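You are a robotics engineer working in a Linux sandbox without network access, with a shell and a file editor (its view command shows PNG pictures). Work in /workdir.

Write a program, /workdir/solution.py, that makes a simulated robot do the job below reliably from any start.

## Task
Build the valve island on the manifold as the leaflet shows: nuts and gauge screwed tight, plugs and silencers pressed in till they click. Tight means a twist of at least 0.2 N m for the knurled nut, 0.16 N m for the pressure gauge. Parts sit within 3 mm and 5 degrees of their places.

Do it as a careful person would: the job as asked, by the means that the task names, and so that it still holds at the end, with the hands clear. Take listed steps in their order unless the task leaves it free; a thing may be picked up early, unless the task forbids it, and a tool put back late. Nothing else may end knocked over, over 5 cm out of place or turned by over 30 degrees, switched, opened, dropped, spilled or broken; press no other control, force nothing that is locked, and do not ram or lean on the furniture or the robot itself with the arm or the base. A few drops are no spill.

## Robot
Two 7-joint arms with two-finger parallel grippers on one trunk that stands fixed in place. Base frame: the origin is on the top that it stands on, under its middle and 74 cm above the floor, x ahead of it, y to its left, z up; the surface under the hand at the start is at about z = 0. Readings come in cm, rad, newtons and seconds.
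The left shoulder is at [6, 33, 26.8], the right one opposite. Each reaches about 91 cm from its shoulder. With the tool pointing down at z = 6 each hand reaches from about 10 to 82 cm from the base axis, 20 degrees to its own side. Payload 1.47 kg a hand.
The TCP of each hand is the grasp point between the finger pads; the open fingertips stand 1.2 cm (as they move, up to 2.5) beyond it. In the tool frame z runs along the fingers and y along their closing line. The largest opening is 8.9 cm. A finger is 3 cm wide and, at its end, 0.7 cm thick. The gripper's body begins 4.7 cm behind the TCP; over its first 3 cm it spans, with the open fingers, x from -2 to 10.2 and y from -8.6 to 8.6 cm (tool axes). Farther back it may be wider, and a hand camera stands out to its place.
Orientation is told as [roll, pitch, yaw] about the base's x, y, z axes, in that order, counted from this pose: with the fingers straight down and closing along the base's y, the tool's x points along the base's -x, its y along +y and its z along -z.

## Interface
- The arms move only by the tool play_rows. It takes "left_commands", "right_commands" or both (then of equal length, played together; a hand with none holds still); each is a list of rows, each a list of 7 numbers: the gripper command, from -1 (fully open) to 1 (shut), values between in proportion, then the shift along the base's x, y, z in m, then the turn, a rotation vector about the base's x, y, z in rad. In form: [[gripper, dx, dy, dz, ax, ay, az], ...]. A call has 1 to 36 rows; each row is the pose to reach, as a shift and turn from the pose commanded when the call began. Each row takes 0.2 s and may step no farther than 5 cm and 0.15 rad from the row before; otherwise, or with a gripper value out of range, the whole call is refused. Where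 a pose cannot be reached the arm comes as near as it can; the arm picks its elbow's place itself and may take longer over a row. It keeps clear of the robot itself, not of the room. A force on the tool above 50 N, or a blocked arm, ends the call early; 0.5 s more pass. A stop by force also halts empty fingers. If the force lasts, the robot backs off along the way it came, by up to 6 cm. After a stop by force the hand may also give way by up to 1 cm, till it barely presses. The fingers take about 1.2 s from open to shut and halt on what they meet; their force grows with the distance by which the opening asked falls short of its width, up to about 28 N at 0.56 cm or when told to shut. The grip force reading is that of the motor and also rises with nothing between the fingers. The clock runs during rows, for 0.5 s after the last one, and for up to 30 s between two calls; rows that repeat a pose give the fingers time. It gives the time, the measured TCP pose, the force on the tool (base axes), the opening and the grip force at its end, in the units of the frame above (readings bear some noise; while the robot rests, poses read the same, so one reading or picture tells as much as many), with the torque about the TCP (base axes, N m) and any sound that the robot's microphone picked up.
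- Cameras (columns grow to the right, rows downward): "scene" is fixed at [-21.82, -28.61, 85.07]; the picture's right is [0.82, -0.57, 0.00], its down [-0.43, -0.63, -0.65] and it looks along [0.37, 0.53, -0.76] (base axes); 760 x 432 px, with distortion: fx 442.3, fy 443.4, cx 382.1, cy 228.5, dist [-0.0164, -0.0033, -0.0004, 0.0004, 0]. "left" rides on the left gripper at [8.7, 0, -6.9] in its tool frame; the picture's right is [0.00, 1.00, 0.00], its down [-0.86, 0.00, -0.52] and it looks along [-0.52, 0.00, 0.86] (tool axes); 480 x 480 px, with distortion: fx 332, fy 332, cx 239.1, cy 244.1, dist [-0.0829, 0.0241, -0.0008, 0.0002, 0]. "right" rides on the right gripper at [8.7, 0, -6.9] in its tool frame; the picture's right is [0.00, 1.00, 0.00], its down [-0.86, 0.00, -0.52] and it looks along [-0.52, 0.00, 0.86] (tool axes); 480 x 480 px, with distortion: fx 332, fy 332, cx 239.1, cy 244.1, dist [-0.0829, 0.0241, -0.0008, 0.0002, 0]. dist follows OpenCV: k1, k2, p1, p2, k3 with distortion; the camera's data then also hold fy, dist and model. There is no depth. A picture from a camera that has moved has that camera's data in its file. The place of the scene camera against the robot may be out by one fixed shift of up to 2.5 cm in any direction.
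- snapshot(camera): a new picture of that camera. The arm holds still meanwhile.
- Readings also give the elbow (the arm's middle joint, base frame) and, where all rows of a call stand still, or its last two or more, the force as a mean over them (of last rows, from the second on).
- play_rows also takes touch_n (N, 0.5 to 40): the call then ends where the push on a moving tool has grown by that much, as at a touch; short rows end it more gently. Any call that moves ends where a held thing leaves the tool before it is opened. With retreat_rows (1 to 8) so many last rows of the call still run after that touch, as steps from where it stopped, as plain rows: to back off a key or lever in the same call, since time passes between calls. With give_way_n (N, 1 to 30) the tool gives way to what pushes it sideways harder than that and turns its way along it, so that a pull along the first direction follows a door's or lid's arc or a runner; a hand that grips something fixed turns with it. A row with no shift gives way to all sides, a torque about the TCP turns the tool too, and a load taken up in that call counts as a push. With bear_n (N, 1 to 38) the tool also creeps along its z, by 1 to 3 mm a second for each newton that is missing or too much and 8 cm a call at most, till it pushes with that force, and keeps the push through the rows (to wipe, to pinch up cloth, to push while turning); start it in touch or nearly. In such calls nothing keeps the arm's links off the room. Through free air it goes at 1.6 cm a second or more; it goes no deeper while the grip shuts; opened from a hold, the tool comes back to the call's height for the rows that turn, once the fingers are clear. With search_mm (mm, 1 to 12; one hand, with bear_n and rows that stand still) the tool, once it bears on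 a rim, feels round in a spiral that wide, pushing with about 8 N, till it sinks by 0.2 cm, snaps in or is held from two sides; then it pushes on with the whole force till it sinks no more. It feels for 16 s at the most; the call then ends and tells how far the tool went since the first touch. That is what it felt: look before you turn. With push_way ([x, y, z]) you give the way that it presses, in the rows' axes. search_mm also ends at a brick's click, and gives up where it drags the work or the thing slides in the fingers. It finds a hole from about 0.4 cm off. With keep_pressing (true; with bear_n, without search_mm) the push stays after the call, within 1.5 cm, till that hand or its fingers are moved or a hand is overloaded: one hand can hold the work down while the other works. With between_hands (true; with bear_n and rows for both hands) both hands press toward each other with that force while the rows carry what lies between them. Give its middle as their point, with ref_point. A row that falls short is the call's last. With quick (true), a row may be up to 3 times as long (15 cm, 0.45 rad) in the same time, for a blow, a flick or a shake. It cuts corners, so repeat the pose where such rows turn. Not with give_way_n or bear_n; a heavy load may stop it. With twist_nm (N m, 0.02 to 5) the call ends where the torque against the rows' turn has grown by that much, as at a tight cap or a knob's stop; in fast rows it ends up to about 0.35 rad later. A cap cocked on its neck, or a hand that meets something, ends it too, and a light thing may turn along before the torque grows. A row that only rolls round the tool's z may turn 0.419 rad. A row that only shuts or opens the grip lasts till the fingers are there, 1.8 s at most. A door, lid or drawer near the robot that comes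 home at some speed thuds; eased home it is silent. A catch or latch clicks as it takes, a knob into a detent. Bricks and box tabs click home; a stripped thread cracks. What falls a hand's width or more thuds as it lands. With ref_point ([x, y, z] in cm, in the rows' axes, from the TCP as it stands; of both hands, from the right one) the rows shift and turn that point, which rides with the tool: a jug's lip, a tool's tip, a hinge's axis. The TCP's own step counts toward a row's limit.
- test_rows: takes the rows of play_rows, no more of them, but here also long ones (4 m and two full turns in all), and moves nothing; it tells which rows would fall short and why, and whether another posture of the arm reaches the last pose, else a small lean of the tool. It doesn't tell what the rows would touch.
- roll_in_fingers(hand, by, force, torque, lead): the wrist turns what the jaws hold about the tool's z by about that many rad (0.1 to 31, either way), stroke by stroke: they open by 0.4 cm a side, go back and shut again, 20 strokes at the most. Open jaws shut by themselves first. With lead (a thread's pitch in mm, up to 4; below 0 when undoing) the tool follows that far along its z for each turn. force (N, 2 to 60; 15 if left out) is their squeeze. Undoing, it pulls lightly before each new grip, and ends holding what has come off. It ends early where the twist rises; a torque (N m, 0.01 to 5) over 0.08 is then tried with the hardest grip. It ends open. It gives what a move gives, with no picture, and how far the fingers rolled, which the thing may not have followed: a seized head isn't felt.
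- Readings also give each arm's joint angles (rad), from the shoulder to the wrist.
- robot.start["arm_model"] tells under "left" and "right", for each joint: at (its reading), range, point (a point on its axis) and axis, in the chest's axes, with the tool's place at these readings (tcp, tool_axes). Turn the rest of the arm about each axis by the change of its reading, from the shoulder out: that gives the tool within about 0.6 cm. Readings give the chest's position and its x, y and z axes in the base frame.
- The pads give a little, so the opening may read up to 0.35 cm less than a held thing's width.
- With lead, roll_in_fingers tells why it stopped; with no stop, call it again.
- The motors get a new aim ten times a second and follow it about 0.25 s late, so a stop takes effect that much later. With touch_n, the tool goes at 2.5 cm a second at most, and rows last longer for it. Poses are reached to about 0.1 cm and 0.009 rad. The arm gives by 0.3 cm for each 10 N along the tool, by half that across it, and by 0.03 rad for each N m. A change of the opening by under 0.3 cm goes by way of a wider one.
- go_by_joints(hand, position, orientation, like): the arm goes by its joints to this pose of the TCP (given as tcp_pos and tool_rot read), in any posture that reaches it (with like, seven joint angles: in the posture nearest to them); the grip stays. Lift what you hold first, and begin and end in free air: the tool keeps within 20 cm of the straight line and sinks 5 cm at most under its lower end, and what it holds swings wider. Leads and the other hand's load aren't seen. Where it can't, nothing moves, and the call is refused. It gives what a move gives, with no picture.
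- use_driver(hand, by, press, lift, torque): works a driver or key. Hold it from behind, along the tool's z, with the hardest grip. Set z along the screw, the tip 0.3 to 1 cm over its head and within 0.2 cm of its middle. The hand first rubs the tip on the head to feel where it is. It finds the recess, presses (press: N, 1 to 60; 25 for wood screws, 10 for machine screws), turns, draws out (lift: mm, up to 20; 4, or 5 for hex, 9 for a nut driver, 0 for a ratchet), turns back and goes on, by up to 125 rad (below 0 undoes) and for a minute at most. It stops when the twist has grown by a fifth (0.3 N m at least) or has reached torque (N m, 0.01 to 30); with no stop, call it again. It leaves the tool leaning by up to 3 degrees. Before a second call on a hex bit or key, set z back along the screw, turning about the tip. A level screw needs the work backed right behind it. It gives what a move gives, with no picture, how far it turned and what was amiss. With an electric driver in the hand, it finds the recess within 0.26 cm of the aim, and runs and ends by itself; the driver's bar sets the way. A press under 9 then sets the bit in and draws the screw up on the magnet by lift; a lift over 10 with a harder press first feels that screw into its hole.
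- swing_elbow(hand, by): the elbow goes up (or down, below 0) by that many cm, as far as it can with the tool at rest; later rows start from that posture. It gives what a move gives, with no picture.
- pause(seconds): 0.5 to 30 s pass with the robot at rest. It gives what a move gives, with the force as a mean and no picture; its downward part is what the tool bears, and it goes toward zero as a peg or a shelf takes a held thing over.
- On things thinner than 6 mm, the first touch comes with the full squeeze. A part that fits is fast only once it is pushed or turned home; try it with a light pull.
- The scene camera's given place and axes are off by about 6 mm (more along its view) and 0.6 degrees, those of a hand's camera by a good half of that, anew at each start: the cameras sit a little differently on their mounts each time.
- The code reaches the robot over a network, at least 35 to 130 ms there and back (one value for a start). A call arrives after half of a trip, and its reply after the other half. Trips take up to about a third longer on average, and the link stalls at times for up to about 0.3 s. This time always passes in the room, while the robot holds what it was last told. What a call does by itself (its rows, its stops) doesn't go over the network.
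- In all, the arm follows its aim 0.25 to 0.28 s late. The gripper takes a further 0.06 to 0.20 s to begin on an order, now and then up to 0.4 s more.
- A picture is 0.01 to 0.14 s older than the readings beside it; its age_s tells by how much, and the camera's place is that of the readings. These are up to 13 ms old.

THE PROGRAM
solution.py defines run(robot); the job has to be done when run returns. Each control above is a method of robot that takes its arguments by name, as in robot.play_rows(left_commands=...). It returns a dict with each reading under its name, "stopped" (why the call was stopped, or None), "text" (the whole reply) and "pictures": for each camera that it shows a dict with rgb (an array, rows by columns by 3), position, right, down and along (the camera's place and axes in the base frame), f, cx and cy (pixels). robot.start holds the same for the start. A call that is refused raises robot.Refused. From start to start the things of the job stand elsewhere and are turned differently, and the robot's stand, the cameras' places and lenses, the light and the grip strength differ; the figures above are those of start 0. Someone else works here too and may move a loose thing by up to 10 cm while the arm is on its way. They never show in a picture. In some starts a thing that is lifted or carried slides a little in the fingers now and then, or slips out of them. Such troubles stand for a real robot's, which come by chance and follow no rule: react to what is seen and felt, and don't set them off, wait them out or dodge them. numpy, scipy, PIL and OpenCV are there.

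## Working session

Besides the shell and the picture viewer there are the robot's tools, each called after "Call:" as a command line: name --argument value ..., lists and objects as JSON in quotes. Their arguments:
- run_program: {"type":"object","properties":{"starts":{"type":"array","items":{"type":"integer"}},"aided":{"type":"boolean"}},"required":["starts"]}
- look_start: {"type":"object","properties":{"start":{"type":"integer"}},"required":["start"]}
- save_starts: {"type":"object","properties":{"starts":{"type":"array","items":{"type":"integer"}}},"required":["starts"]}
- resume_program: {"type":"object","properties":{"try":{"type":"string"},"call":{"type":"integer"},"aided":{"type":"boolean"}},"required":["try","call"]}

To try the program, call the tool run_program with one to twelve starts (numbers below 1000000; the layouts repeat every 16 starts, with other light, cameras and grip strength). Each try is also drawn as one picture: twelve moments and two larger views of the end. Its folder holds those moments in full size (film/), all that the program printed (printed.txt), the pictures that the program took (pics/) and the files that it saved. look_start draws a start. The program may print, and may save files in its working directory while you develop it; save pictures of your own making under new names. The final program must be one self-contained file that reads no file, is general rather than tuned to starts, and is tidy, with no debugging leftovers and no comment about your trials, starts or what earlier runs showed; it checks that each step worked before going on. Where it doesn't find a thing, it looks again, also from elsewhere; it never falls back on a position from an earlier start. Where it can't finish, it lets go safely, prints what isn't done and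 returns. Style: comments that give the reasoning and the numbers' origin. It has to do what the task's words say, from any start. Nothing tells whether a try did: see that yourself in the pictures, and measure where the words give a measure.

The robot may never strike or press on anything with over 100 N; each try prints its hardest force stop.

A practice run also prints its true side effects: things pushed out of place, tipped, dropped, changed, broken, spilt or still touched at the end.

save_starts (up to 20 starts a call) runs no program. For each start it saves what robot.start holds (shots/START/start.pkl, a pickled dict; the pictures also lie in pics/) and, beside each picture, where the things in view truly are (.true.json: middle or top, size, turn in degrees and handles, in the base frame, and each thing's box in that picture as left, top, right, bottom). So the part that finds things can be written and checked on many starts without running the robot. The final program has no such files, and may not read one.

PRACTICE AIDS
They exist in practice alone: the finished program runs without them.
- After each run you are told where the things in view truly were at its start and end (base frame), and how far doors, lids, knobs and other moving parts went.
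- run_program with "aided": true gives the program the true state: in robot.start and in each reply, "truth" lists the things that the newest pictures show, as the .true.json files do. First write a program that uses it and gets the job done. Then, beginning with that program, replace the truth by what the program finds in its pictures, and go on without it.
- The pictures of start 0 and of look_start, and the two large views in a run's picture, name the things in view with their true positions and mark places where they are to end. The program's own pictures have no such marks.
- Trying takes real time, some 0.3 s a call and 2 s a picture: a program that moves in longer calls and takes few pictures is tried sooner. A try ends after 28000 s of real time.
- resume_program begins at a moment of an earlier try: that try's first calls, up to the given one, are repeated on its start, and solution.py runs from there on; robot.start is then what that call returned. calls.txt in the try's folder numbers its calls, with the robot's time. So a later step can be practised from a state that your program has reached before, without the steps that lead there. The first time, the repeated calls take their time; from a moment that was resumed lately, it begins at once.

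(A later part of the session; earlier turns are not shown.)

```bash
cd /workdir; ls runs | tail -5; for s in 0 3 9 13; do echo == $s; ls runs/018_start$s | wc -l; grep -c . runs/018_start$s/log.txt; done; grep -E "SURVEY|SEAT|TROUBLE|seen|hold|pressed|twists|upright" runs/018_start13/log.txt | cut -c1-260
```

```text
017_start43
018_start0
018_start13
018_start3
018_start9
== 0
28
188
== 3
54
1085
== 9
52
500
== 13
87
1321
  59.9 SURVEY [2, 2, 4, 1, 4, 1, 3]
  59.9 SEAT blue valve of station 1
  97.7    seen True sharp 18 TRUTH off [ 0.02  0.   -0.1 ] dyaw 0.4 tilt 0.0/0
 110.2    picture 13 left hold
 110.2    hold blue valve support 0.81 change [0.05 0.   0.04] [ 0.    0.03 -0.  ] TRUTH off [-0.07  0.   -0.01] dyaw -0.1 tilt 0.3/0 TRUTH off [-0.07  0.   -0.05] dyaw -0.2 tilt 1.3/0
 124.6    SEATED blue valve of station 1 support 0.77 [-0.03  0.   -0.05] [-0.  0.  0.] TRUTH off [-0.02  0.01 -0.1 ] dyaw -0.0 tilt 0.0/0
 124.6 SEAT gold valve of station 2
 128.2    seen True sharp 18 TRUTH off [-0.01 -0.01 -0.1 ] dyaw -0.4 tilt 0.0/0
 140.6    picture 16 left hold
 140.6    hold gold valve support 0.69 change [-0.08  0.    0.03] [ 0.   -0.01  0.  ] TRUTH off [ 0.08 -0.   -0.15] dyaw 0.0 tilt 0.2/0 TRUTH off [ 0.01 -0.   -0.18] dyaw 0.0 tilt 0.6/0
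 156.2    SEATED gold valve of station 2 support 0.86 [ 0.05 -0.04  0.09] [-0.01  0.01  0.01] TRUTH off [-0.02  0.01 -0.1 ] dyaw -0.0 tilt 0.0/0
 156.2 SEAT gold valve of station 3
 161.3    seen True sharp 18 TRUTH off [-0.    0.03 -0.1 ] dyaw -0.2 tilt 0.0/0
 175.4    picture 19 left hold
 175.4    hold gold valve support 0.51 change [-0.05  0.    0.1 ] [ 0.   -0.01  0.  ] TRUTH off [0.01 0.01 0.41] dyaw -0.3 tilt 0.1/2 TRUTH off [-0.03  0.01  0.31] dyaw -0.3 tilt 0.3/2
 175.4    hold, better support 0.77 change [0.08 0.   0.41] [0.   0.05 0.  ] TRUTH off [ 0.    0.01 -0.01] dyaw -0.3 tilt 3.0/2
 176.5    picture 20 left hold
 176.5    hold gold valve support 0.75 change [ 0. -0. -0.] [-0. -0.  0.] TRUTH off [ 0.    0.01 -0.05] dyaw -0.0 tilt 0.3/1 TRUTH off [ 0.    0.01 -0.04] dyaw -0.0 tilt 0.3/1
 190.9    SEATED gold valve of station 3 support 0.84 [0.12 0.02 0.24] [-0.   -0.03  0.01] TRUTH off [ 0.07  0.01 -0.1 ] dyaw -0.0 tilt 0.0/0
 190.9 SEAT blue valve of station 4
 196.1    seen True sharp 18 TRUTH off [-0.02  0.   -0.1 ] dyaw -0.5 tilt 0.0/0
 212.1    picture 23 left hold
 212.1    hold blue valve support 0.83 change [0.01 0.   0.  ] [ 0.  0. -0.] TRUTH off [ 0.06 -0.   -0.1 ] dyaw 0.1 tilt 0.2/0 TRUTH off [ 0.05 -0.   -0.1 ] dyaw 0.1 tilt 0.3/0
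 227.2    SEATED blue valve of station 4 support 0.88 [-0.04  0.08 -0.08] [ 0.  0. -0.] TRUTH off [ 0.07  0.01 -0.1 ] dyaw -0.0 tilt 0.0/0
 227.2 SEAT coil of station 1
 231.5    seen True sharp 18 TRUTH off [ 0.04 -0.02 -0.02] dyaw 0.5 tilt 0.0/0
 246.6    picture 26 left hold
 246.6    hold coil support 0.83 change [-0.06  0.    0.07] [-0.    0.01 -0.  ] TRUTH off [-0.07 -0.05 -0.06] dyaw 0.2 tilt 0.2/0 TRUTH off [-0.14 -0.05 -0.13] dyaw 0.2 tilt 0.4/0
 259.6    SEATED coil of station 1 support 0.89 [-0.1  -0.01 -0.05] [-0.01  0.02  0.  ] TRUTH off [ 0.01  0.01 -0.03] dyaw -0.0 tilt 0.0/0
 259.6 SEAT coil of station 2
 264.2    seen True sharp 17 TRUTH off [-0.01 -0.06 -0.02] dyaw -0.2 tilt 0.0/0
 276.6    picture 29 left hold
 276.6    hold coil support 0.94 change [-0.02 -0.   -0.03] [ 0. -0.  0.] TRUTH off [-0.02 -0.02 -0.06] dyaw -0.1 tilt 0.2/0 TRUTH off [-0.03 -0.02 -0.03] dyaw -0.1 tilt 0.1/0
 289.6    SEATED coil of station 2 support 0.88 [-0.09  0.02 -0.05] [-0.  0. -0.] TRUTH off [ 0.01  0.01 -0.03] dyaw -0.0 tilt 0.0/0
 289.6 SEAT coil of station 3
 294.2    seen True sharp 18 TRUTH off [-0.04  0.05 -0.02] dyaw -0.4 tilt 0.0/0
 309.7    picture 32 left hold
 309.7    hold coil support 0.82 change [-0.05  0.   -0.03] [0. 0. 0.] TRUTH off [-0.07 -0.03 -0.03] dyaw -0.1 tilt 0.1/1 TRUTH off [-0.12 -0.03 -0.01] dyaw -0.1 tilt 0.1/1
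 326.7    SEATED coil of station 3 support 0.87 [-0.06  0.01 -0.06] [-0.    0.01  0.  ] TRUTH off [ 0.    0.01 -0.03] dyaw -0.0 tilt 0.0/0
 326.7 SEAT coil of station 4
 331.7 TROUBLE the left arm was refused its way: it found no way there; nothing moved
 331.7 TROUBLE the left arm was refused its way: it found no way there; nothing moved
 336.8 TROUBLE the left arm was refused its way: it found no way there; nothing moved
 342.2    seen True sharp 16 TRUTH off [-0.04  0.06 -0.02] dyaw -0.3 tilt 0.0/0
 354.6    picture 35 left hold
 354.6    hold coil support 0.88 change [ 0.01  0.   -0.07] [-0. -0. -0.] TRUTH off [-0.13  0.01  0.08] dyaw 0.1 tilt 0.1/2 TRUTH off [-0.08  0.01  0.12] dyaw 0.1 tilt 0.1/2
 383.6    SEATED coil of station 4 support 0.94 [-0.13  0.    0.02] [-0.  0.  0.] TRUTH off [-0.    0.01 -0.03] dyaw -0.0 tilt 0.0/0
 383.6 SEAT nut of station 1
 387.3    seen True sharp 17 TRUTH off [0.01 0.01 0.  ] dyaw -37.5 tilt 0.0/0
 402.2    picture 38 left hold
 402.2    hold nut support 0.85 change [-0.21 -0.    0.09] [ 0.   -0.04  0.  ] TRUTH off [-0.04  0.03  0.01] dyaw 97.9 tilt 0.2/0 TRUTH off [-0.21  0.03 -0.08] dyaw 97.9 tilt 2.1/0
 403.5    picture 39 left hold
 403.5    hold nut support 0.86 change [-0.08 -0.    0.14] [-0.    0.01  0.  ] TRUTH off [-0.19  0.01 -0.11] dyaw 97.9 tilt 0.0/2 TRUTH off [-0.27  0.01 -0.25] dyaw 97.9 tilt 0.7/2
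 403.5    picture 40 left hold
 403.5    hold nut support 0.85 change [-0.01  0.    0.01] [-0. -0.  0.] TRUTH off [-0.27  0.01 -0.25] dyaw 97.9 tilt 0.7/2 TRUTH off [-0.28  0.01 -0.26] dyaw 97.9 tilt 0.7/2
 433.4    upright left cost 2.01 span 16 [ 0.02 -0.67  0.    2.73 -0.    1.08  1.4 ]
 450.2    upright left cost 2.06 span 16 [ 0.02 -0.67  0.    2.73 -0.    1.08  1.4 ]
 465.8    upright left cost 2.06 span 16 [ 0.02 -0.67  0.    2.73 -0.    1.08  1.4 ]
 482.0    upright left cost 2.06 span 16 [ 0.02 -0.67  0.    2.73 -0.    1.08  1.4 ]
 497.2    upright left cost 2.06 span 16 [ 0.02 -0.67  0.    2.73 -0.    1.08  1.4 ]
 513.4    upright left cost 2.06 span 16 [ 0.02 -0.67  0.    2.73 -0.    1.08  1.4 ]
 528.6    upright left cost 2.05 span 16 [ 0.02 -0.67  0.    2.73 -0.    1.08  1.4 ]
 547.4    upright left cost 2.05 span 16 [ 0.02 -0.67  0.    2.73 -0.    1.08  1.4 ]
 562.5    upright left cost 2.06 span 16 [ 0.02 -0.67  0.    2.73 -0.    1.08  1.4 ]
 579.4    upright left cost 2.05 span 16 [ 0.02 -0.67  0.    2.73 -0.    1.08  1.4 ]
 594.5    upright left cost 2.05 span 16 [ 0.02 -0.67  0.    2.73 -0.    1.08  1.4 ]
 609.7    upright left cost 2.05 span 16 [ 0.02 -0.67  0.    2.73 -0.    1.08  1.4 ]
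 628.2    twists [0.19 0.23 0.22 0.24 0.33 0.3 ] most 0.32 turned 2.38
 631.8    SEATED nut of station 1 support 0.85 [-0.08  0.08 -0.07] [ 0.01  0.01 -0.  ] TRUTH off [ 0.01  0.01 -0.  ] dyaw -58.0 tilt 0.0/0
 631.8 SEAT nut of station 2
 637.1    seen True sharp 17 TRUTH off [0.   0.07 0.  ] dyaw 11.0 tilt 0.0/0
 649.6    picture 43 left hold
 649.6    hold nut support 0.81 change [-0.19  0.    0.11] [-0.   -0.04  0.  ] TRUTH off [-0.    0.04 -0.  ] dyaw 101.8 tilt 0.2/0 TRUTH off [-0.11  0.15 -0.11] dyaw 101.8 tilt 2.4/0
 650.7    picture 44 left hold
 650.7    hold nut support 0.79 change [-0.05 -0.    0.11] [-0.    0.02  0.  ] TRUTH off [-0.15  0.14 -0.11] dyaw 102.0 tilt 0.2/2 TRUTH off [-0.19  0.19 -0.22] dyaw 102.0 tilt 0.9/2
 672.0    upright left cost 2.07 span 16 [ 0.22 -0.64  0.    2.71 -0.    1.07  1.4 ]
 688.8    upright left cost 2.05 span 16 [ 0.22 -0.64  0.    2.71 -0.    1.07  1.4 ]
 704.3    upright left cost 2.06 span 16 [ 0.22 -0.64  0.    2.71 -0.    1.07  1.4 ]
 719.6    upright left cost 2.06 span 16 [ 0.22 -0.64  0.    2.71 -0.    1.07  1.4 ]
 735.0    upright left cost 2.06 span 16 [ 0.22 -0.64  0.    2.71 -0.    1.07  1.4 ]
 750.3    upright left cost 2.06 span 16 [ 0.22 -0.64  0.    2.71 -0.    1.07  1.4 ]
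 765.6    upright left cost 2.06 span 16 [ 0.22 -0.64  0.    2.71 -0.    1.07  1.4 ]
 781.3    upright left cost 2.06 span 16 [ 0.22 -0.64  0.    2.71 -0.    1.07  1.4 ]
 796.3    upright left cost 2.06 span 16 [ 0.22 -0.64  0.    2.71 -0.    1.07  1.4 ]
 811.6    upright left cost 2.06 span 16 [ 0.22 -0.64  0.    2.71 -0.    1.07  1.4 ]
 829.8    upright left cost 2.06 span 16 [ 0.22 -0.64  0.    2.71 -0.    1.07  1.4 ]
 845.3    upright left cost 2.06 span 16 [ 0.22 -0.64  0.    2.71 -0.    1.07  1.4 ]
 863.7    twists [0.17 0.16 0.3  0.22 0.22 0.43] most 0.33 turned 2.25
 867.0    SEATED nut of station 2 support 0.88 [-0.02  0.05  0.03] [ 0.02  0.01 -0.  ] TRUTH off [ 0.01  0.01 -0.  ] dyaw -9.0 tilt 0.0/0
 867.0 SEAT nut of station 3
 871.9    seen True sharp 17 TRUTH off [-0.04  0.04  0.  ] dyaw -13.3 tilt 0.0/0
 883.9    picture 47 left hold
 883.9    hold nut support 0.92 change [-0.17 -0.    0.11] [ 0.   -0.02  0.  ] TRUTH off [-0.03  0.03  0.02] dyaw -103.4 tilt 0.1/0 TRUTH off [-0.09  0.16 -0.09] dyaw -103.4 tilt 1.5/0
 883.9    picture 48 left hold
 883.9    hold nut support 0.90 change [-0.03  0.    0.02] [-0. -0.  0.] TRUTH off [-0.09  0.16 -0.09] dyaw -103.4 tilt 1.5/0 TRUTH off [-0.09  0.18 -0.11] dyaw -103.4 tilt 1.6/0
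 906.4    upright left cost 2.08 span 16 [ 0.41 -0.56  0.    2.66 -0.    1.04  1.39]
 923.5    upright left cost 2.06 span 16 [ 0.41 -0.56  0.    2.66 -0.    1.04  1.39]
 938.8    upright left cost 2.05 span 16 [ 0.41 -0.56  0.    2.66 -0.    1.04  1.39]
 954.1    upright left cost 2.06 span 16 [ 0.41 -0.56  0.    2.66 -0.    1.04  1.39]
 969.3    upright left cost 2.06 span 16 [ 0.41 -0.56  0.    2.66 -0.    1.04  1.39]
 985.4    upright left cost 2.06 span 16 [ 0.41 -0.56  0.    2.66 -0.    1.04  1.39]
1000.7    upright left cost 2.06 span 16 [ 0.41 -0.56  0.    2.66 -0.    1.04  1.39]
1016.1    upright left cost 2.05 span 16 [ 0.41 -0.56  0.    2.66 -0.    1.04  1.39]
1031.4    upright left cost 2.05 span 16 [ 0.41 -0.56  0.    2.66 -0.    1.04  1.39]
1046.8    upright left cost 2.06 span 16 [ 0.41 -0.56  0.    2.66 -0.    1.04  1.39]
1063.7    upright left cost 2.05 span 16 [ 0.41 -0.56  0.    2.66 -0.    1.04  1.39]
1079.0    upright left cost 2.05 span 16 [ 0.41 -0.56  0.    2.66 -0.    1.04  1.39]
1097.7    twists [0.15 0.28 0.3  0.29 0.39] most 0.34 turned 2.75
1101.2    SEATED nut of station 3 support 0.88 [-0.02  0.07 -0.06] [0.02 0.   0.  ] TRUTH off [ 0.    0.01 -0.  ] dyaw -14.0 tilt 0.0/0
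1101.2 SEAT nut of station 4
1105.7    seen True sharp 17 TRUTH off [0.04 0.06 0.  ] dyaw 0.2 tilt 0.0/0
1118.1    picture 51 left hold
1118.1    hold nut support 0.81 change [-0.2   0.    0.17] [ 0.   -0.02  0.  ] TRUTH off [ 0.04  0.05 -0.06] dyaw -134.5 tilt 0.2/0 TRUTH off [ 0.11  0.22 -0.23] dyaw -134.5 tilt 1.3/0
1118.1    picture 52 left hold
1118.1    hold nut support 0.82 change [-0.03  0.    0.03] [ 0. -0. -0.] TRUTH off [ 0.11  0.22 -0.13] dyaw -134.5 tilt 1.3/0 TRUTH off [ 0.12  0.24 -0.16] dyaw -134.5 tilt 1.4/0
1135.8    upright left cost 2.10 span 16 [ 0.57 -0.46  0.    2.59 -0.    1.01  1.35]
1153.9    upright left cost 2.04 span 16 [ 0.57 -0.46  0.    2.59 -0.    1.01  1.35]
1169.3    upright left cost 2.04 span 16 [ 0.57 -0.46  0.    2.59 -0.    1.01  1.35]
1184.9    upright left cost 2.04 span 16 [ 0.57 -0.46  0.    2.59 -0.    1.01  1.35]
1201.8    upright left cost 2.04 span 16 [ 0.57 -0.46  0.    2.59 -0.    1.01  1.35]
1217.2    upright left cost 2.04 span 16 [ 0.57 -0.46  0.    2.59 -0.    1.01  1.35]
1232.6    upright left cost 2.04 span 16 [ 0.57 -0.46  0.    2.59 -0.    1.01  1.35]
1250.9    upright left cost 2.04 span 16 [ 0.57 -0.46  0.    2.59 -0.    1.01  1.35]
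1266.5    upright left cost 2.04 span 16 [ 0.57 -0.46  0.    2.59 -0.    1.01  1.35]
1281.9    upright left cost 2.04 span 16 [ 0.57 -0.46  0.    2.59 -0.    1.01  1.35]
1297.4    upright left cost 2.04 span 16 [ 0.57 -0.46  0.    2.59 -0.    1.01  1.35]
1313.0    upright left cost 2.04 span 16 [ 0.57 -0.46  0.    2.59 -0.    1.01  1.35]
1329.6    twists [0.22 0.22 0.25 0.37] most 0.31 turned 2.73
1333.1    SEATED nut of station 4 support 0.91 [ 0.    0.06 -0.06] [ 0.01 -0.    0.  ] TRUTH off [-0.    0.01 -0.  ] dyaw -3.0 tilt 0.0/0
1333.1 SEAT plug of station 1
1337.2    seen True sharp 17 TRUTH off [ 0.02  0.06 -0.01] dyaw -0.3 tilt 0.0/0
1349.5    picture 55 left hold
1349.5    hold plug support 0.91 change [-0.06  0.    0.1 ] [-0.    0.02  0.  ] TRUTH off [-0.01  0.05 -0.05] dyaw -0.2 tilt 0.3/0 TRUTH off [-0.11  0.05 -0.15] dyaw -0.2 tilt 1.3/0
1349.5    picture 56 left hold
1349.5    hold plug support 1.00 change [-0.07  0.    0.11] [-0.    0.01 -0.  ] TRUTH off [-0.11  0.05 -0.15] dyaw -0.2 tilt 1.3/0 TRUTH off [-0.19  0.05 -0.27] dyaw -0.2 tilt 2.0/0
1350.8    picture 57 left hold
1350.8    hold plug support 0.98 change [-0.03  0.    0.03] [ 0. -0.  0.] TRUTH off [-0.22  0.04 -0.22] dyaw -0.2 tilt 0.2/1 TRUTH off [-0.24  0.04 -0.25] dyaw -0.2 tilt 0.1/1
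1362.1    upright left cost 0.03 span 0 [ 0.03 -0.9   0.    2.79 -0.    1.25  0.03]
1371.8    pressed plug of station 1 -0.02
1374.0    SEATED plug of station 1 support 0.83 [-0.05  0.01  0.01] [ 0.    0.02 -0.01] TRUTH off [-0.03  0.01  0.  ] dyaw -0.0 tilt 0.0/1
1374.0 SEAT plug of station 2
1378.7    seen True sharp 18 TRUTH off [-0.05 -0.01 -0.01] dyaw -0.1 tilt 0.0/0
1391.9    picture 60 left hold
1391.9    hold plug support 0.88 change [ 0.02 -0.   -0.04] [ 0.   -0.01 -0.  ] TRUTH off [-0.04  0.02 -0.08] dyaw 0.1 tilt 0.1/0 TRUTH off [-0.    0.02 -0.03] dyaw 0.1 tilt 0.4/0
1402.8    SEATED plug of station 2 support 0.84 [-0.03  0.01  0.12] [ 0.    0.02 -0.01] TRUTH off [-0.03  0.01 -0.1 ] dyaw -0.0 tilt 0.0/0
1402.8 SEAT plug of station 3
1406.7    seen True sharp 18 TRUTH off [-0.02  0.01 -0.01] dyaw -0.2 tilt 0.0/0
1419.7    picture 63 left hold
1419.7    hold plug support 0.83 change [ 0.05 -0.   -0.02] [-0.  0. -0.] TRUTH off [-0.05  0.06  0.01] dyaw 0.1 tilt 0.1/0 TRUTH off [-0.    0.06  0.02] dyaw 0.1 tilt 0.1/0
1430.3    upright left cost 0.03 span 0 [ 0.48 -0.77  0.    2.73 -0.    1.18  0.48]
1440.2    pressed plug of station 3 -0.01
1442.3    SEATED plug of station 3 support 0.67 [ 0.01 -0.09  0.11] [-0.01  0.01 -0.02] TRUTH off [-0.03  0.01  0.  ] dyaw -0.0 tilt 0.0/0
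1442.3 SEAT plug of station 4
1446.6    seen True sharp 17 TRUTH off [-0.06  0.04 -0.01] dyaw -0.5 tilt 0.0/0
1460.2    picture 66 left hold
1460.2    hold plug support 0.83 change [ 0.01  0.   -0.06] [-0.   -0.01 -0.  ] TRUTH off [-0.07  0.01 -0.02] dyaw -0.2 tilt 0.2/0 TRUTH off [-0.05  0.01  0.04] dyaw -0.2 tilt 0.5/0
1471.2    upright left cost 0.03 span 0 [ 0.65 -0.63  0.    2.65 -0.    1.12  0.65]
1481.1    pressed plug of station 4 0.00
1483.2    SEATED plug of station 4 support 0.77 [-0.03 -0.05  0.18] [-0.    0.01 -0.02] TRUTH off [0.06 0.01 0.  ] dyaw -0.0 tilt 0.0/0
1483.2 SEAT far silencer
1490.7    seen True sharp 18 TRUTH off [ 13.43 -29.2   -0.07] dyaw -149.6 tilt 0.0/0
1507.1    picture 69 left hold
1507.1    hold silencer support 0.77 change [-0.07  0.   -0.05] [ 0.   -0.01  0.  ]  
1518.3    SEATED far silencer support 0.69 [-0.08 -0.02  0.11] [-0.01  0.02  0.  ] 
1518.3 SEAT near silencer
1523.5    seen True sharp 18 TRUTH off [-0.03 -0.02 -0.07] dyaw -146.1 tilt 0.0/0
1537.7    picture 72 left hold
1537.7    hold silencer support 0.69 change [-0.11 -0.    0.17] [-0.    0.02 -0.  ]  
1537.7    picture 73 left hold
1537.7    hold silencer support 0.69 change [-0.  0.  0.] [-0.  0. -0.]  
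1550.3    SEATED near silencer support 0.48 [-0.1  -0.18  0.16] [-0.04  0.01 -0.  ] 
1550.3 SEAT gauge
1558.0    seen True sharp 17 
1574.5    picture 76 right hold
1574.5    hold gauge support 0.24 change [-0.   -0.    0.01] [0.   0.01 0.  ]  
1606.7    upright right cost 4.12 span 6 [ 1.03  0.18  0.    2.11 -0.    0.86 -1.13]
1765.0    twists [0.21 0.21 0.22 0.32] most 0.27 turned 24.76
1769.2    SEATED gauge support 0.66 [-0.22 -0.04 -0.11] [ 0.06 -0.   -0.  ] 
```

```bash
cd /workdir; awk '$1>=402 && $1<=470' runs/018_start13/log.txt | cut -c1-250; ls -la --time-style=full-iso runs/018_start*/log.txt runs/018_start13/start.pkl
```

```text
 402.2      l go dq 0.00 [33.51, 32.32, 17.73] err [ 0.05 -0.09  0.01] F [-0.6, -0.5, -0.4] Tz -0.01 op 2.60 27.70 q3,7 0.00 0.03  
 402.2    picture 38 left hold
 402.2    hold nut support 0.85 change [-0.21 -0.    0.09] [ 0.   -0.04  0.  ] TRUTH off [-0.04  0.03  0.01] dyaw 97.9 tilt 0.2/0 TRUTH off [-0.21  0.03 -0.08] dyaw 97.9 tilt 2.1/0
 402.2    plan nut [ 31.21 -10.39   2.8 ] tilt 0 sharp 17 direct left cost 0.0 w2.5 0.0 at [33.54 32.41 12.02] lean 2 open 3.3 q [ 0.02 -0.69  0.    2.79 -0.    1.01  0.02]
 403.5      l go dq 0.00 [33.44, 32.31, 17.81] err [ 0.04 -0.1  -0.01] F [0.5, 0.2, -0.3] Tz 0.01 op 2.60 28.30 q3,7 0.00 0.02  
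 403.5    picture 39 left hold
 403.5    hold nut support 0.86 change [-0.08 -0.    0.14] [-0.    0.01  0.  ] TRUTH off [-0.19  0.01 -0.11] dyaw 97.9 tilt 0.0/2 TRUTH off [-0.27  0.01 -0.25] dyaw 97.9 tilt 0.7/2
 403.5    plan nut [ 31.21 -10.39   2.8 ] tilt 0 sharp 17 direct left cost 0.0 w2.5 0.0 at [33.65 32.41 12.16] lean 1 open 3.3 q [ 0.02 -0.67  0.    2.77 -0.    1.02  0.02]
 403.5    picture 40 left hold
 403.5    hold nut support 0.85 change [-0.01  0.    0.01] [-0. -0.  0.] TRUTH off [-0.27  0.01 -0.25] dyaw 97.9 tilt 0.7/2 TRUTH off [-0.28  0.01 -0.26] dyaw 97.9 tilt 0.7/2
 407.1      l rows9 {'touch_n': 8} [33.63, 32.38, 13.68] err [-0.02 -0.03 -0.03] F [-0.9, -0.2, 0.4] Tz 0.01 op 2.60 27.50 q3,7 0.00 0.03  
 409.1      l rows11 {'touch_n': 4} [33.6, 32.42, 13.23] err [-0.05  0.01  0.  ] F [-0.1, 0.4, 0.8] Tz -0.02 op 2.60 27.90 q3,7 0.00 0.03 stopped in row 7 (left hand): the force on the tool changed by as much as was asked; the commanded pose now li 
 409.1       height 1.07 
 409.9      l rows1  [33.58, 32.42, 13.69] err [-0.07  0.01 -0.02] F [-0.1, 0.3, -0.4] Tz -0.01 op 2.60 27.90 q3,7 0.00 0.03  
 410.6      l rows1 {'touch_n': 8} [33.84, 32.38, 13.72] err [-0.01 -0.03  0.01] F [0.3, 1.0, 0.4] Tz -0.01 op 2.60 27.70 q3,7 0.00 0.03  
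 412.5      l rows11 {'touch_n': 4} [33.84, 32.41, 13.21] err [-0.01 -0.    0.  ] F [0.0, 0.1, 0.7] Tz 0.02 op 2.60 27.80 q3,7 0.00 0.03 stopped in row 7 (left hand): the force on the tool changed by as much as was asked; the commanded pose now li 
 412.5       height 1.05 
 413.3      l rows1  [33.89, 32.41, 13.75] err [ 0.04 -0.    0.04] F [-0.2, -0.5, 0.2] Tz 0.01 op 2.60 28.50 q3,7 -0.00 0.02  
 414.1      l rows1 {'touch_n': 8} [33.82, 32.6, 13.7] err [ 0.07  0.02 -0.01] F [0.3, 0.5, 0.1] Tz -0.01 op 2.60 27.60 q3,7 -0.01 0.02  
 415.1      l rows2  [33.67, 32.59, 13.66] err [-0.04  0.02 -0.05] F [0.1, -1.3, -0.1] Tz -0.02 op 2.60 27.60 q3,7 -0.01 0.02  
 416.1      l rows2  [33.71, 32.55, 13.69] err [-0.06 -0.02 -0.05] F [0.9, 0.8, -0.5] Tz 0.00 op 2.60 28.60 q3,7 0.00 0.02  
 418.0      l rows11 {'touch_n': 4} [33.78, 32.6, 13.22] err [0.01 0.03 0.  ] F [-0.1, 0.1, 0.6] Tz 0.01 op 2.60 28.10 q3,7 -0.00 0.02 stopped in row 7 (left hand): the force on the tool changed by as much as was asked; the commanded pose now li 
 418.0       height 1.06 
 418.8      l rows1  [33.77, 32.6, 13.71] err [0.   0.03 0.  ] F [-1.0, 0.4, -0.7] Tz 0.01 op 2.60 28.40 q3,7 -0.00 0.02  
 419.5      l rows1 {'touch_n': 8} [33.59, 32.6, 13.71] err [0.04 0.02 0.  ] F [0.0, 0.2, -0.2] Tz -0.04 op 2.60 28.20 q3,7 -0.01 0.02  
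 421.6      l rows11 {'touch_n': 4} [33.61, 32.64, 13.21] err [0.06 0.06 0.  ] F [0.3, -0.4, 1.0] Tz -0.02 op 2.60 28.10 q3,7 -0.01 0.02 stopped in row 8 (left hand): the force on the tool changed by as much as was asked; the commanded pose now li 
 421.6       height 1.06 
 422.4      l rows1  [33.49, 32.58, 13.68] err [-0.06 -0.   -0.02] F [-0.6, -0.3, -0.7] Tz -0.02 op 2.60 28.20 q3,7 -0.01 0.02  
 423.2      l rows1 {'touch_n': 8} [33.52, 32.43, 13.67] err [ 0.07  0.02 -0.04] F [-1.1, -0.3, -1.0] Tz -0.03 op 2.60 28.10 q3,7 -0.00 0.02  
 424.2      l rows2  [33.41, 32.43, 13.71] err [ 0.    0.03 -0.02] F [-0.2, 0.7, -0.4] Tz -0.01 op 2.60 27.10 q3,7 -0.00 0.02  
 427.0      l rows11 {'touch_n': 4} [33.4, 32.41, 12.67] err [-0.01  0.01  0.  ] F [-0.6, 0.0, 0.1] Tz -0.03 op 2.60 28.00 q3,7 -0.00 0.02 stopped in row 11 (left hand): the force on the tool changed by as much as was asked; the commanded pose now l 
 427.0       height 0.52 
 430.0      l rows12 {'twist_nm': 0.2} [33.4, 32.41, 12.64] err [ 0.01 -0.    0.07] F [-0.3, 0.3, 0.3] Tz 0.00 op 2.60 28.00 q3,7 -0.34 -1.33  
 431.4      l rows2  [33.38, 32.42, 12.54] err [-0.01  0.01 -0.03] F [-0.3, 0.3, 0.3] Tz 0.00 op 3.27 0.00 q3,7 -0.34 -1.33  
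 432.4      l rows2  [33.38, 32.45, 14.01] err [-0.01  0.04  0.05] F [-0.1, -0.8, -0.7] Tz 0.04 op 3.27 0.00 q3,7 -0.33 -1.33  
 433.4      l rows2  [33.35, 32.28, 18.02] err [-0.07  0.02  0.07] F [-0.1, -0.4, 0.6] Tz -0.03 op 3.27 0.10 q3,7 -0.29 -1.32  
 433.4    upright left cost 2.01 span 16 [ 0.02 -0.67  0.    2.73 -0.    1.08  1.4 ]
 437.4      l go dq 0.02 [33.4, 32.44, 19.1] err [-0.01  0.03  0.05] F [1.0, -1.0, 1.1] Tz 0.00 op 3.27 0.10 q3,7 0.02 1.38  
 438.9      l rows2  [33.41, 32.44, 19.1] err [0.   0.03 0.05] F [-1.3, 0.2, -0.8] Tz -0.03 op 3.36 0.00 q3,7 0.02 1.38  
 442.5      l rows15 {'touch_n': 6} [33.45, 32.4, 11.57] err [ 0.04 -0.01  0.02] F [0.0, 0.7, 0.2] Tz -0.03 op 3.36 0.00 q3,7 0.03 1.38  
 444.1      l rows2  [33.4, 32.4, 11.56] err [-0.01 -0.01  0.01] F [-1.5, 0.0, -0.2] Tz 0.00 op 2.56 28.00 q3,7 0.03 1.38  
 446.7      l rows10 {'twist_nm': 0.13} [33.39, 32.41, 11.51] err [-0.02 -0.    0.05] F [0.2, 0.5, -0.7] Tz -0.01 op 2.56 27.80 q3,7 -0.60 -1.37  
 448.1      l rows2  [33.39, 32.41, 11.51] err [-0.02 -0.    0.05] F [0.3, 0.0, 0.3] Tz 0.02 op 3.44 0.10 q3,7 -0.60 -1.37  
 449.2      l rows3  [33.38, 32.47, 15.1] err [-0.03  0.06  0.05] F [0.1, -1.2, 0.6] Tz -0.02 op 3.44 0.10 q3,7 -0.54 -1.37  
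 450.2      l rows2  [33.4, 32.45, 19.02] err [-0.01  0.04 -0.03] F [-0.2, 0.2, -0.7] Tz 0.00 op 3.44 0.10 q3,7 -0.51 -1.36  
 450.2    upright left cost 2.06 span 16 [ 0.02 -0.67  0.    2.73 -0.    1.08  1.4 ]
 454.3      l go dq 0.03 [33.35, 32.42, 19.05] err [-0.06  0.01 -0.  ] F [0.8, 0.2, 0.2] Tz 0.02 op 3.44 0.10 q3,7 0.03 1.38  
 457.9      l rows15 {'touch_n': 6} [33.44, 32.43, 11.57] err [0.03 0.02 0.02] F [0.3, 0.0, -0.6] Tz -0.02 op 3.44 0.00 q3,7 0.04 1.38  
 459.7      l rows2  [33.4, 32.44, 11.57] err [-0.01  0.03  0.02] F [-0.7, 0.6, 0.1] Tz 0.01 op 2.56 27.90 q3,7 0.04 1.38  
 462.3      l rows10 {'twist_nm': 0.13} [33.37, 32.39, 11.46] err [-0.04 -0.02 -0.  ] F [0.3, 0.4, 0.2] Tz 0.04 op 2.56 27.80 q3,7 -0.59 -1.37  
 463.7      l rows2  [33.37, 32.39, 11.46] err [-0.04 -0.02 -0.  ] F [0.6, -1.0, -0.7] Tz 0.01 op 3.42 0.00 q3,7 -0.59 -1.37  
 464.9      l rows3  [33.37, 32.38, 15.13] err [-0.04 -0.03  0.08] F [0.2, 0.0, -0.2] Tz -0.04 op 3.42 0.10 q3,7 -0.56 -1.36  
 465.8      l rows2  [33.36, 32.45, 19.02] err [-0.05  0.04 -0.03] F [0.6, 0.5, -0.6] Tz 0.02 op 3.42 0.00 q3,7 -0.51 -1.36  
 465.8    upright left cost 2.06 span 16 [ 0.02 -0.67  0.    2.73 -0.    1.08  1.4 ]
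 469.9      l go dq 0.02 [33.4, 32.41, 19.04] err [-0.01 -0.   -0.01] F [0.3, 0.4, 0.0] Tz 0.02 op 3.42 0.00 q3,7 0.02 1.38  
-rw-r--r-- 1 agent agent   21521 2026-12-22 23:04:21.830706155 +0000 runs/018_start0/log.txt
-rw-r--r-- 1 agent agent  163375 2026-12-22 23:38:25.065875330 +0000 runs/018_start13/log.txt
-rw-r--r-- 1 agent agent 2374369 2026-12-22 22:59:18.071340159 +0000 runs/018_start13/start.pkl
-rw-r--r-- 1 agent agent  135807 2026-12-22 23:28:37.857847258 +0000 runs/018_start3/log.txt
-rw-r--r-- 1 agent agent   61187 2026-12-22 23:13:39.655292677 +0000 runs/018_start9/log.txt
```

```bash
cd /workdir; awk '$1>=55' runs/018_start0/log.txt | cut -c1-260 | grep -v "  new " | head -90
```

```text
  55.6      r go dq 0.00 [23.8, 24.15, 24.32] err [-0.02  0.03 -0.14] F [-0.7, 0.6, 0.0] Tz -0.02 op 8.88 0.00 q3,7 0.06 -1.54  
  57.6      r go dq 0.03 [24.59, 22.34, 21.31] err [ 0.01 -0.02 -0.08] F [0.3, 1.0, 0.4] Tz 0.01 op 8.88 0.10 q3,7 -0.03 -2.42  
  57.6    picture 10 right cal
  57.6    ports (12, '[20.7  23.94 -0.  ] yaw 0.1 tilt 0.0')
  62.0      r go dq 0.00 [22.88, 7.01, 42.19] err [ 0.02 -0.02 -0.03] F [-0.6, -0.1, 0.5] Tz 0.02 op 8.88 0.00 q3,7 -0.00 -0.78  
  64.6      r go dq 0.02 [26.99, 29.54, 22.65] err [ 0.03  0.03 -0.07] F [1.5, -0.1, -0.9] Tz 0.00 op 8.88 0.10 q3,7 0.02 0.88  
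  64.6    picture 11 right cal
  64.6    ports (7, '[21.33 24.   -0.  ] yaw 0.2 tilt 0.0')
  64.6 calibrated 8 of 8 [21.   23.99 -0.  ] yaw 0.1 tilt 0.0 misfit 0.09 [array([ 8.51, -0.27, -7.18]), array([ 8.11,  0.28, -6.61])]
  64.6 leaflet [43.53 21.44 -0.  ] yaw 0.6 tilt 0.0
  64.6 plate [24.56 -9.51  0.  ] yaw 0.1 tilt 0.0
  64.6    gone coil [ 8.84 23.57  1.38] -3.84 1.00 None
  64.6    gone coil [28.68 22.78  1.38] -3.93 0.85 None
  64.6 SURVEY [2, 1, 8, 1, 4, 2, 4]
  64.6 SEAT blue valve of station 1
  64.6    plan blue valve [34.79 36.22  1.7 ] tilt 0 sharp 11 direct left cost 6.5 w2.6 0.4 at [35.01 36.16  3.15] lean 0 open 3.8 q [-0.11 -0.43  0.    2.82  0.    0.76 -0.35] | 4.9 at [20.99 32.39  5.95] lean 0 open 3.4 q [ 0.86 -0.66 -0.5   2.71  2.8  -1.05
  64.6    plan blue valve [ 6.87 52.05  1.7 ] tilt 0 sharp 7 direct left cost 8.1 w2.6 5.2 at [ 9.59 49.22  3.34] lean 15 open 3.8 q [-0.03 -0.51 -0.5   2.9   2.5  -0.89  2.34] | 1.2 at [24.69 32.39  6.14] lean 15 open 3.4 q [ 0.02 -0.71  0.    2.76  0.01  1.3
  96.8      r go dq 0.00 [49.4, -33.04, 42.18] err [-0.03 -0.03 -0.04] F [0.2, 0.2, -0.2] Tz 0.00 op 8.88 0.00 q3,7 0.00 0.00  
  98.3      r go dq 0.00 [33.9, -32.96, 40.8] err [-0.02  0.05 -0.02] F [-0.5, -0.7, -1.0] Tz -0.02 op 8.88 0.00 q3,7 0.00 0.00  
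 100.1      l rows2  [18.64, 57.89, 40.81] err [-0.02  0.   -0.01] F [-0.2, -0.5, 0.0] Tz 0.02 op 3.79 0.10 q3,7 0.00 -0.00  
 102.1      l go dq 0.01 [35.01, 36.18, 11.36] err [-0.    0.02  0.01] F [0.4, 0.0, -0.3] Tz -0.02 op 3.79 0.20 q3,7 0.00 -0.34  
 102.1    picture 12 left hover
 102.1    seen True sharp 18 TRUTH off [ 0.01  0.05 -0.1 ] dyaw 0.2 tilt 0.0/0
 102.1    plan blue valve [34.81 36.25  1.7 ] tilt 0 sharp 18 direct left cost 5.9 w2.6 0.0 at [35.03 36.2   3.15] lean 0 open 3.8 q [-0.11 -0.43  0.    2.82  0.    0.76 -0.35] | 4.7 at [20.99 32.39  5.95] lean 0 open 3.4 q [ 0.86 -0.66 -0.5   2.71  2.8  -1.05
 104.9      l rows1  [34.99, 36.18, 11.34] err [-0.04 -0.02 -0.01] F [0.1, 0.8, 0.7] Tz -0.01 op 3.79 0.10 q3,7 0.00 -0.35  
 108.3      l rows14 {'touch_n': 6} [34.97, 36.17, 4.33] err [-0.06 -0.03 -0.02] F [0.1, -1.1, -0.1] Tz 0.01 op 3.79 0.00 q3,7 0.00 -0.34  
 109.9      l rows5 {'touch_n': 6} [34.97, 36.24, 3.17] err [-0.06  0.04  0.02] F [0.1, 0.0, -0.4] Tz 0.00 op 3.79 0.00 q3,7 -0.00 -0.34  
 110.9      l rows2  [35.02, 36.19, 3.15] err [-0.06  0.02  0.02] F [0.4, 0.2, 0.1] Tz 0.02 op 3.79 0.10 q3,7 -0.01 -0.36  
 112.3      l rows2  [35.02, 36.19, 3.16] err [-0.06  0.02  0.03] F [-0.3, 0.8, 0.4] Tz 0.01 op 2.60 27.80 q3,7 -0.01 -0.35  
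 113.3      l rows2  [35.09, 36.25, 4.38] err [0.01 0.08 0.03] F [0.6, -0.3, -1.9] Tz 0.00 op 2.60 28.20 q3,7 -0.01 -0.36  
 114.6      l rows3  [34.93, 36.17, 11.36] err [-0.1  -0.03  0.01] F [0.2, -0.8, -1.0] Tz -0.02 op 2.60 27.60 q3,7 -0.01 -0.35  
 114.6    plan blue valve [34.81 36.25  1.7 ] tilt 0 sharp 18 direct left cost 4.7 w2.6 4.7 at [20.98 32.39  5.96] lean 0 open 3.4 q [ 0.87 -0.67 -0.5   2.71  2.79 -1.06 -2.49]
 114.6 TROUBLE the left arm was refused its way: it found no way there; nothing moved
 114.6    plan blue valve [34.81 36.25  1.7 ] tilt 0 sharp 18 RESTAGE left cost 9.5 w2.6 0.5 at [ 44.   -18.22   3.16] lean 0 open 3.4 q [ 0.93  0.68  0.    1.41  0.    1.05 -0.64]
 117.2      l go dq 0.06 [45.81, 15.63, 42.17] err [ 0.    0.   -0.04] F [0.5, 0.2, -1.6] Tz -0.01 op 2.60 27.60 q3,7 0.06 -0.50  
 119.7      l go dq 0.03 [44.0, -18.09, 11.49] err [0.   0.09 0.13] F [-0.1, 0.4, -1.1] Tz 0.00 op 2.60 27.90 q3,7 0.03 -0.63  
 119.7    picture 13 left hold
 119.7    hold blue valve support 0.69 change [ 0.07 -0.   -0.04] [-0.    0.01 -0.  ] TRUTH off [-0.    0.02 -0.07] dyaw 0.1 tilt 0.3/0 TRUTH off [-0.   -0.02 -0.04] dyaw 0.1 tilt 1.1/0
 124.1      l rows14 {'touch_n': 6} [44.01, -18.22, 4.33] err [ 0.01 -0.   -0.03] F [0.6, -0.3, -1.6] Tz 0.03 op 2.60 27.80 q3,7 0.04 -0.62  
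 127.3      l rows14 {'touch_n': 2.5} [43.98, -18.32, 3.17] err [-0.02 -0.1   0.  ] F [-0.6, -0.1, 0.6] Tz 0.05 op 2.60 27.70 q3,7 0.04 -0.62 stopped in row 13 (left hand): the force on the tool changed by as much as was asked; the commanded pose now l 
 128.7      l rows2  [43.91, -18.25, 3.16] err [-0.09 -0.03 -0.01] F [0.2, 0.5, -0.8] Tz 0.00 op 3.37 0.10 q3,7 0.04 -0.62  
 129.8      l rows2  [43.94, -18.24, 4.44] err [-0.06 -0.02  0.08] F [1.0, -1.0, 1.0] Tz -0.02 op 3.37 0.00 q3,7 0.04 -0.62  
 131.0      l rows3  [44.07, -18.21, 11.26] err [ 0.07 -0.03 -0.1 ] F [-1.1, 0.4, -0.6] Tz 0.04 op 3.37 0.10 q3,7 0.05 -0.62  
 131.0    plan blue valve [ 43.98 -18.1    1.7 ] tilt 0 sharp 5 direct right cost 6.3 w2.6 0.5 at [ 44.   -22.4    3.15] lean 0 open 3.8 q [ 0.27 -0.07  0.    2.48 -0.    0.73 -1.3 ] | 3.5 at [25.05 32.39  5.95] lean 0 open 3.4 q [ 1.    0.92  0.6   0.93 -0.47
 131.0    plan blue valve [ 6.87 52.05  1.7 ] tilt 0 sharp 7 direct left cost 8.4 w2.6 5.3 at [ 9.59 49.22  3.34] lean 15 open 3.8 q [-0.03 -0.51 -0.5   2.9   2.5  -0.89  2.34] | 1.4 at [24.69 32.39  6.14] lean 15 open 3.4 q [ 0.02 -0.71  0.    2.76  0.01  1.3
 134.9      l go dq 0.01 [33.74, 35.37, 40.84] err [-0.08 -0.01  0.02] F [0.7, 0.2, 0.0] Tz 0.02 op 3.37 0.10 q3,7 -0.01 -0.30  
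 137.0      l go dq 0.01 [18.63, 57.87, 40.78] err [-0.03 -0.02 -0.04] F [0.1, -0.2, 0.0] Tz 0.01 op 3.37 0.10 q3,7 0.01 -0.00  
 138.8      r rows2  [33.95, -32.98, 40.79] err [ 0.03  0.03 -0.03] F [0.7, 0.2, -0.7] Tz -0.05 op 3.78 0.10 q3,7 0.00 0.00  
 139.8      r go dq 0.00 [33.99, -32.9, 45.78] err [ 0.03  0.05 -0.03] F [-0.3, -0.5, -0.1] Tz 0.00 op 3.78 0.00 q3,7 0.00 0.00  
 142.1      r go dq 0.01 [44.02, -22.3, 11.29] err [ 0.02  0.08 -0.06] F [-0.6, 0.1, -0.6] Tz 0.02 op 3.78 0.00 q3,7 0.01 -1.30  
 142.1    picture 14 right hover
 142.1    seen True sharp 21 TRUTH off [ 0.06  0.   -0.1 ] dyaw 0.3 tilt 0.0/0
 142.1    plan blue valve [ 43.96 -18.1    1.7 ] tilt 0 sharp 21 direct right cost 7.0 w2.6 1.3 at [ 43.96 -17.96   3.34] lean 15 open 3.8 q [ 0.24 -0.07  0.    2.51  0.41  0.68  1.49] | 4.4 at [20.62 32.38  6.14] lean 15 open 3.4 q [ 0.99  0.98  0.6   0.84 -0
 142.1    plan blue valve [ 43.96 -18.1    1.7 ] tilt 0 sharp 21 direct right cost 7.0 w2.6 1.3 at [ 43.96 -17.96   3.34] lean 15 open 3.8 q [ 0.24 -0.07  0.    2.51  0.41  0.68  1.49] | 4.4 at [20.62 32.38  6.14] lean 15 open 3.4 q [ 0.99  0.98  0.6   0.84 -0
 142.1    plan blue valve [ 6.87 52.05  1.7 ] tilt 0 sharp 7 direct left cost 8.1 w2.6 5.2 at [ 9.59 49.22  3.34] lean 15 open 3.8 q [-0.03 -0.51 -0.5   2.9   2.5  -0.89  2.34] | 1.2 at [24.69 32.39  6.14] lean 15 open 3.4 q [ 0.02 -0.71  0.    2.76  0.01  1.3
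 148.8      r go dq 0.09 [43.98, -19.77, 11.33] err [0.01 0.   0.03] F [-0.5, -0.1, 0.4] Tz -0.03 op 3.78 0.00 q3,7 0.09 1.48  
 148.8    picture 15 right hover
 148.8    seen True sharp 19 TRUTH off [-0.04  0.08 -0.1 ] dyaw 0.7 tilt 0.0/0
 148.8    plan blue valve [ 43.86 -18.02   1.7 ] tilt 0 sharp 19 direct right cost 6.7 w2.6 1.0 at [ 43.86 -17.88   3.34] lean 15 open 3.8 q [ 0.24 -0.07  0.    2.51  0.41  0.69  1.48] | 4.4 at [20.62 32.38  6.14] lean 15 open 3.4 q [ 0.99  0.98  0.6   0.84 -0
 151.6      r rows1  [43.9, -19.7, 11.32] err [ 0.02 -0.01  0.02] F [0.6, -0.2, 0.7] Tz 0.00 op 3.78 0.00 q3,7 0.09 1.48  
 155.2      r rows15 {'touch_n': 6} [43.85, -17.81, 4.55] err [-0.01  0.07  0.01] F [0.4, 0.1, 0.3] Tz -0.01 op 3.78 0.10 q3,7 0.13 1.39  
 156.8      r rows5 {'touch_n': 6} [43.92, -17.8, 3.36] err [0.06 0.08 0.02] F [-0.4, 0.4, 0.2] Tz -0.04 op 3.78 0.00 q3,7 0.14 1.36  
 157.8      r rows2  [43.82, -17.92, 3.32] err [ 0.01  0.02 -0.01] F [-1.1, -0.7, 0.0] Tz 0.02 op 3.78 0.10 q3,7 0.14 1.37  
 158.8      r rows2  [43.83, -17.91, 3.33] err [-0.01  0.   -0.02] F [0.1, -0.1, 0.1] Tz 0.01 op 3.78 0.00 q3,7 0.13 1.38  
 159.8      r rows2  [43.83, -17.92, 3.32] err [-0.03 -0.03 -0.03] F [0.3, -0.3, 0.5] Tz -0.02 op 3.78 0.10 q3,7 0.14 1.36  
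 161.4      r rows2  [43.83, -17.92, 3.32] err [-0.03 -0.03 -0.03] F [0.0, 0.0, 0.2] Tz 0.01 op 0.03 22.80 q3,7 0.14 1.36  
 163.2      r rows2  [43.83, -17.92, 3.32] err [-0.03 -0.03 -0.03] F [-0.5, -1.5, 0.2] Tz 0.02 op 3.80 0.00 q3,7 0.14 1.36  
 164.2      r rows2  [43.84, -17.9, 4.5] err [-0.02 -0.01 -0.04] F [-0.2, 0.7, -0.1] Tz -0.02 op 3.80 0.10 q3,7 0.13 1.39  
 165.3      r rows3  [43.86, -19.8, 11.42] err [-0.02 -0.11  0.12] F [-0.3, -1.0, 0.4] Tz 0.00 op 3.80 0.10 q3,7 0.09 1.47  
 165.3 TROUBLE the fingers shut to 0.0 cm on the blue valve
 165.3    plan blue valve [ 43.86 -18.02   1.7 ] tilt 0 sharp 5 direct right cost 6.7 w2.6 1.0 at [ 43.86 -17.88   3.34] lean 15 open 3.8 q [ 0.24 -0.07  0.    2.51  0.41  0.69  1.48] | 4.4 at [20.62 32.38  6.14] lean 15 open 3.4 q [ 0.99  0.98  0.6   0.84 -0.
 165.3    plan blue valve [ 6.87 52.05  1.7 ] tilt 0 sharp 7 direct left cost 8.1 w2.6 5.2 at [ 9.59 49.22  3.34] lean 15 open 3.8 q [-0.03 -0.51 -0.5   2.9   2.5  -0.89  2.34] | 1.2 at [24.69 32.39  6.14] lean 15 open 3.4 q [ 0.02 -0.71  0.    2.76  0.01  1.3
 167.8      r go dq 0.09 [43.87, -19.63, 11.28] err [-0.01  0.06 -0.02] F [-0.3, 0.0, -0.8] Tz 0.03 op 3.80 0.10 q3,7 0.09 1.47  
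 167.8    picture 16 right hover
 167.8    gone blue valve [ 43.86 -18.02   1.7 ] -4.00 1.00 None
 167.8    seen False sharp 5 TRUTH off [ 7.36  2.78 -0.1 ] dyaw -4.3 tilt 0.0/0
 170.9      r go dq 0.03 [43.89, -21.75, 25.86] err [-0.01  0.03  0.03] F [0.4, 0.1, -0.3] Tz 0.00 op 3.80 0.10 q3,7 0.03 2.06  
 170.9    picture 17 right look
 170.9    gone coil [ 50.63 -31.05   1.38] -3.99 1.00 None
 170.9    plan blue valve [ 36.46 -20.78   1.7 ] tilt 0 sharp 21 direct right cost 8.7 w2.6 1.5 at [ 36.77 -24.04   4.55] lean 0 open 3.8 q [-0.3  -0.42  0.6   2.7   0.32  0.82  1.51] | 4.9 at [24.04 32.39  7.35] lean 0 open 3.4 q [ 0.84  1.11  1.2   0.88 -0.9
 170.9    plan blue valve [ 6.87 52.05  1.7 ] tilt 0 sharp 7 direct left cost 8.1 w2.6 5.2 at [ 9.59 49.22  3.34] lean 15 open 3.8 q [-0.03 -0.51 -0.5   2.9   2.5  -0.89  2.34] | 1.2 at [24.69 32.39  6.14] lean 15 open 3.4 q [ 0.02 -0.71  0.    2.76  0.01  1.3
 176.2      r go dq 0.14 [48.53, -24.26, 42.19] err [-0.02  0.03 -0.03] F [-0.1, -0.1, 0.5] Tz 0.01 op 3.80 0.10 q3,7 -0.14 1.03  
 178.1      r go dq 0.00 [33.91, -33.0, 40.77] err [-0.01  0.01 -0.05] F [-0.3, -0.4, 0.5] Tz -0.01 op 3.80 0.10 q3,7 -0.00 -0.00  
 180.4      l go dq 0.01 [40.58, 65.72, 39.73] err [ 0.04 -0.03  0.03] F [0.2, 0.4, -0.3] Tz 0.04 op 3.37 0.00 q3,7 -0.25 1.18  
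 182.7      l go dq 0.01 [10.82, 47.86, 11.3] err [-0.03 -0.06 -0.  ] F [0.5, -0.1, 0.6] Tz 0.02 op 3.37 0.10 q3,7 -0.50 2.34  
 183.7      l rows2  [10.83, 47.88, 11.3] err [-0.02 -0.04 -0.  ] F [0.2, 0.4, 0.4] Tz -0.01 op 3.74 0.10 q3,7 -0.50 2.33  
 183.7    picture 18 left hover
 183.7    gone coil [ 1.02 41.67  1.38] -4.00 1.00 None
 183.7    seen True sharp 16 TRUTH off [ 0.05  0.01 -0.1 ] dyaw -0.1 tilt 0.0/0
 183.7    plan blue valve [ 6.85 52.11  1.7 ] tilt 0 sharp 16 direct left cost 7.6 w2.6 4.5 at [ 9.57 49.29  3.34] lean 15 open 3.8 q [-0.03 -0.51 -0.5   2.9   2.5  -0.89  2.33] | 1.5 at [24.69 32.39  6.14] lean 15 open 3.4 q [ 0.02 -0.71  0.    2.76  0.01  1.
```

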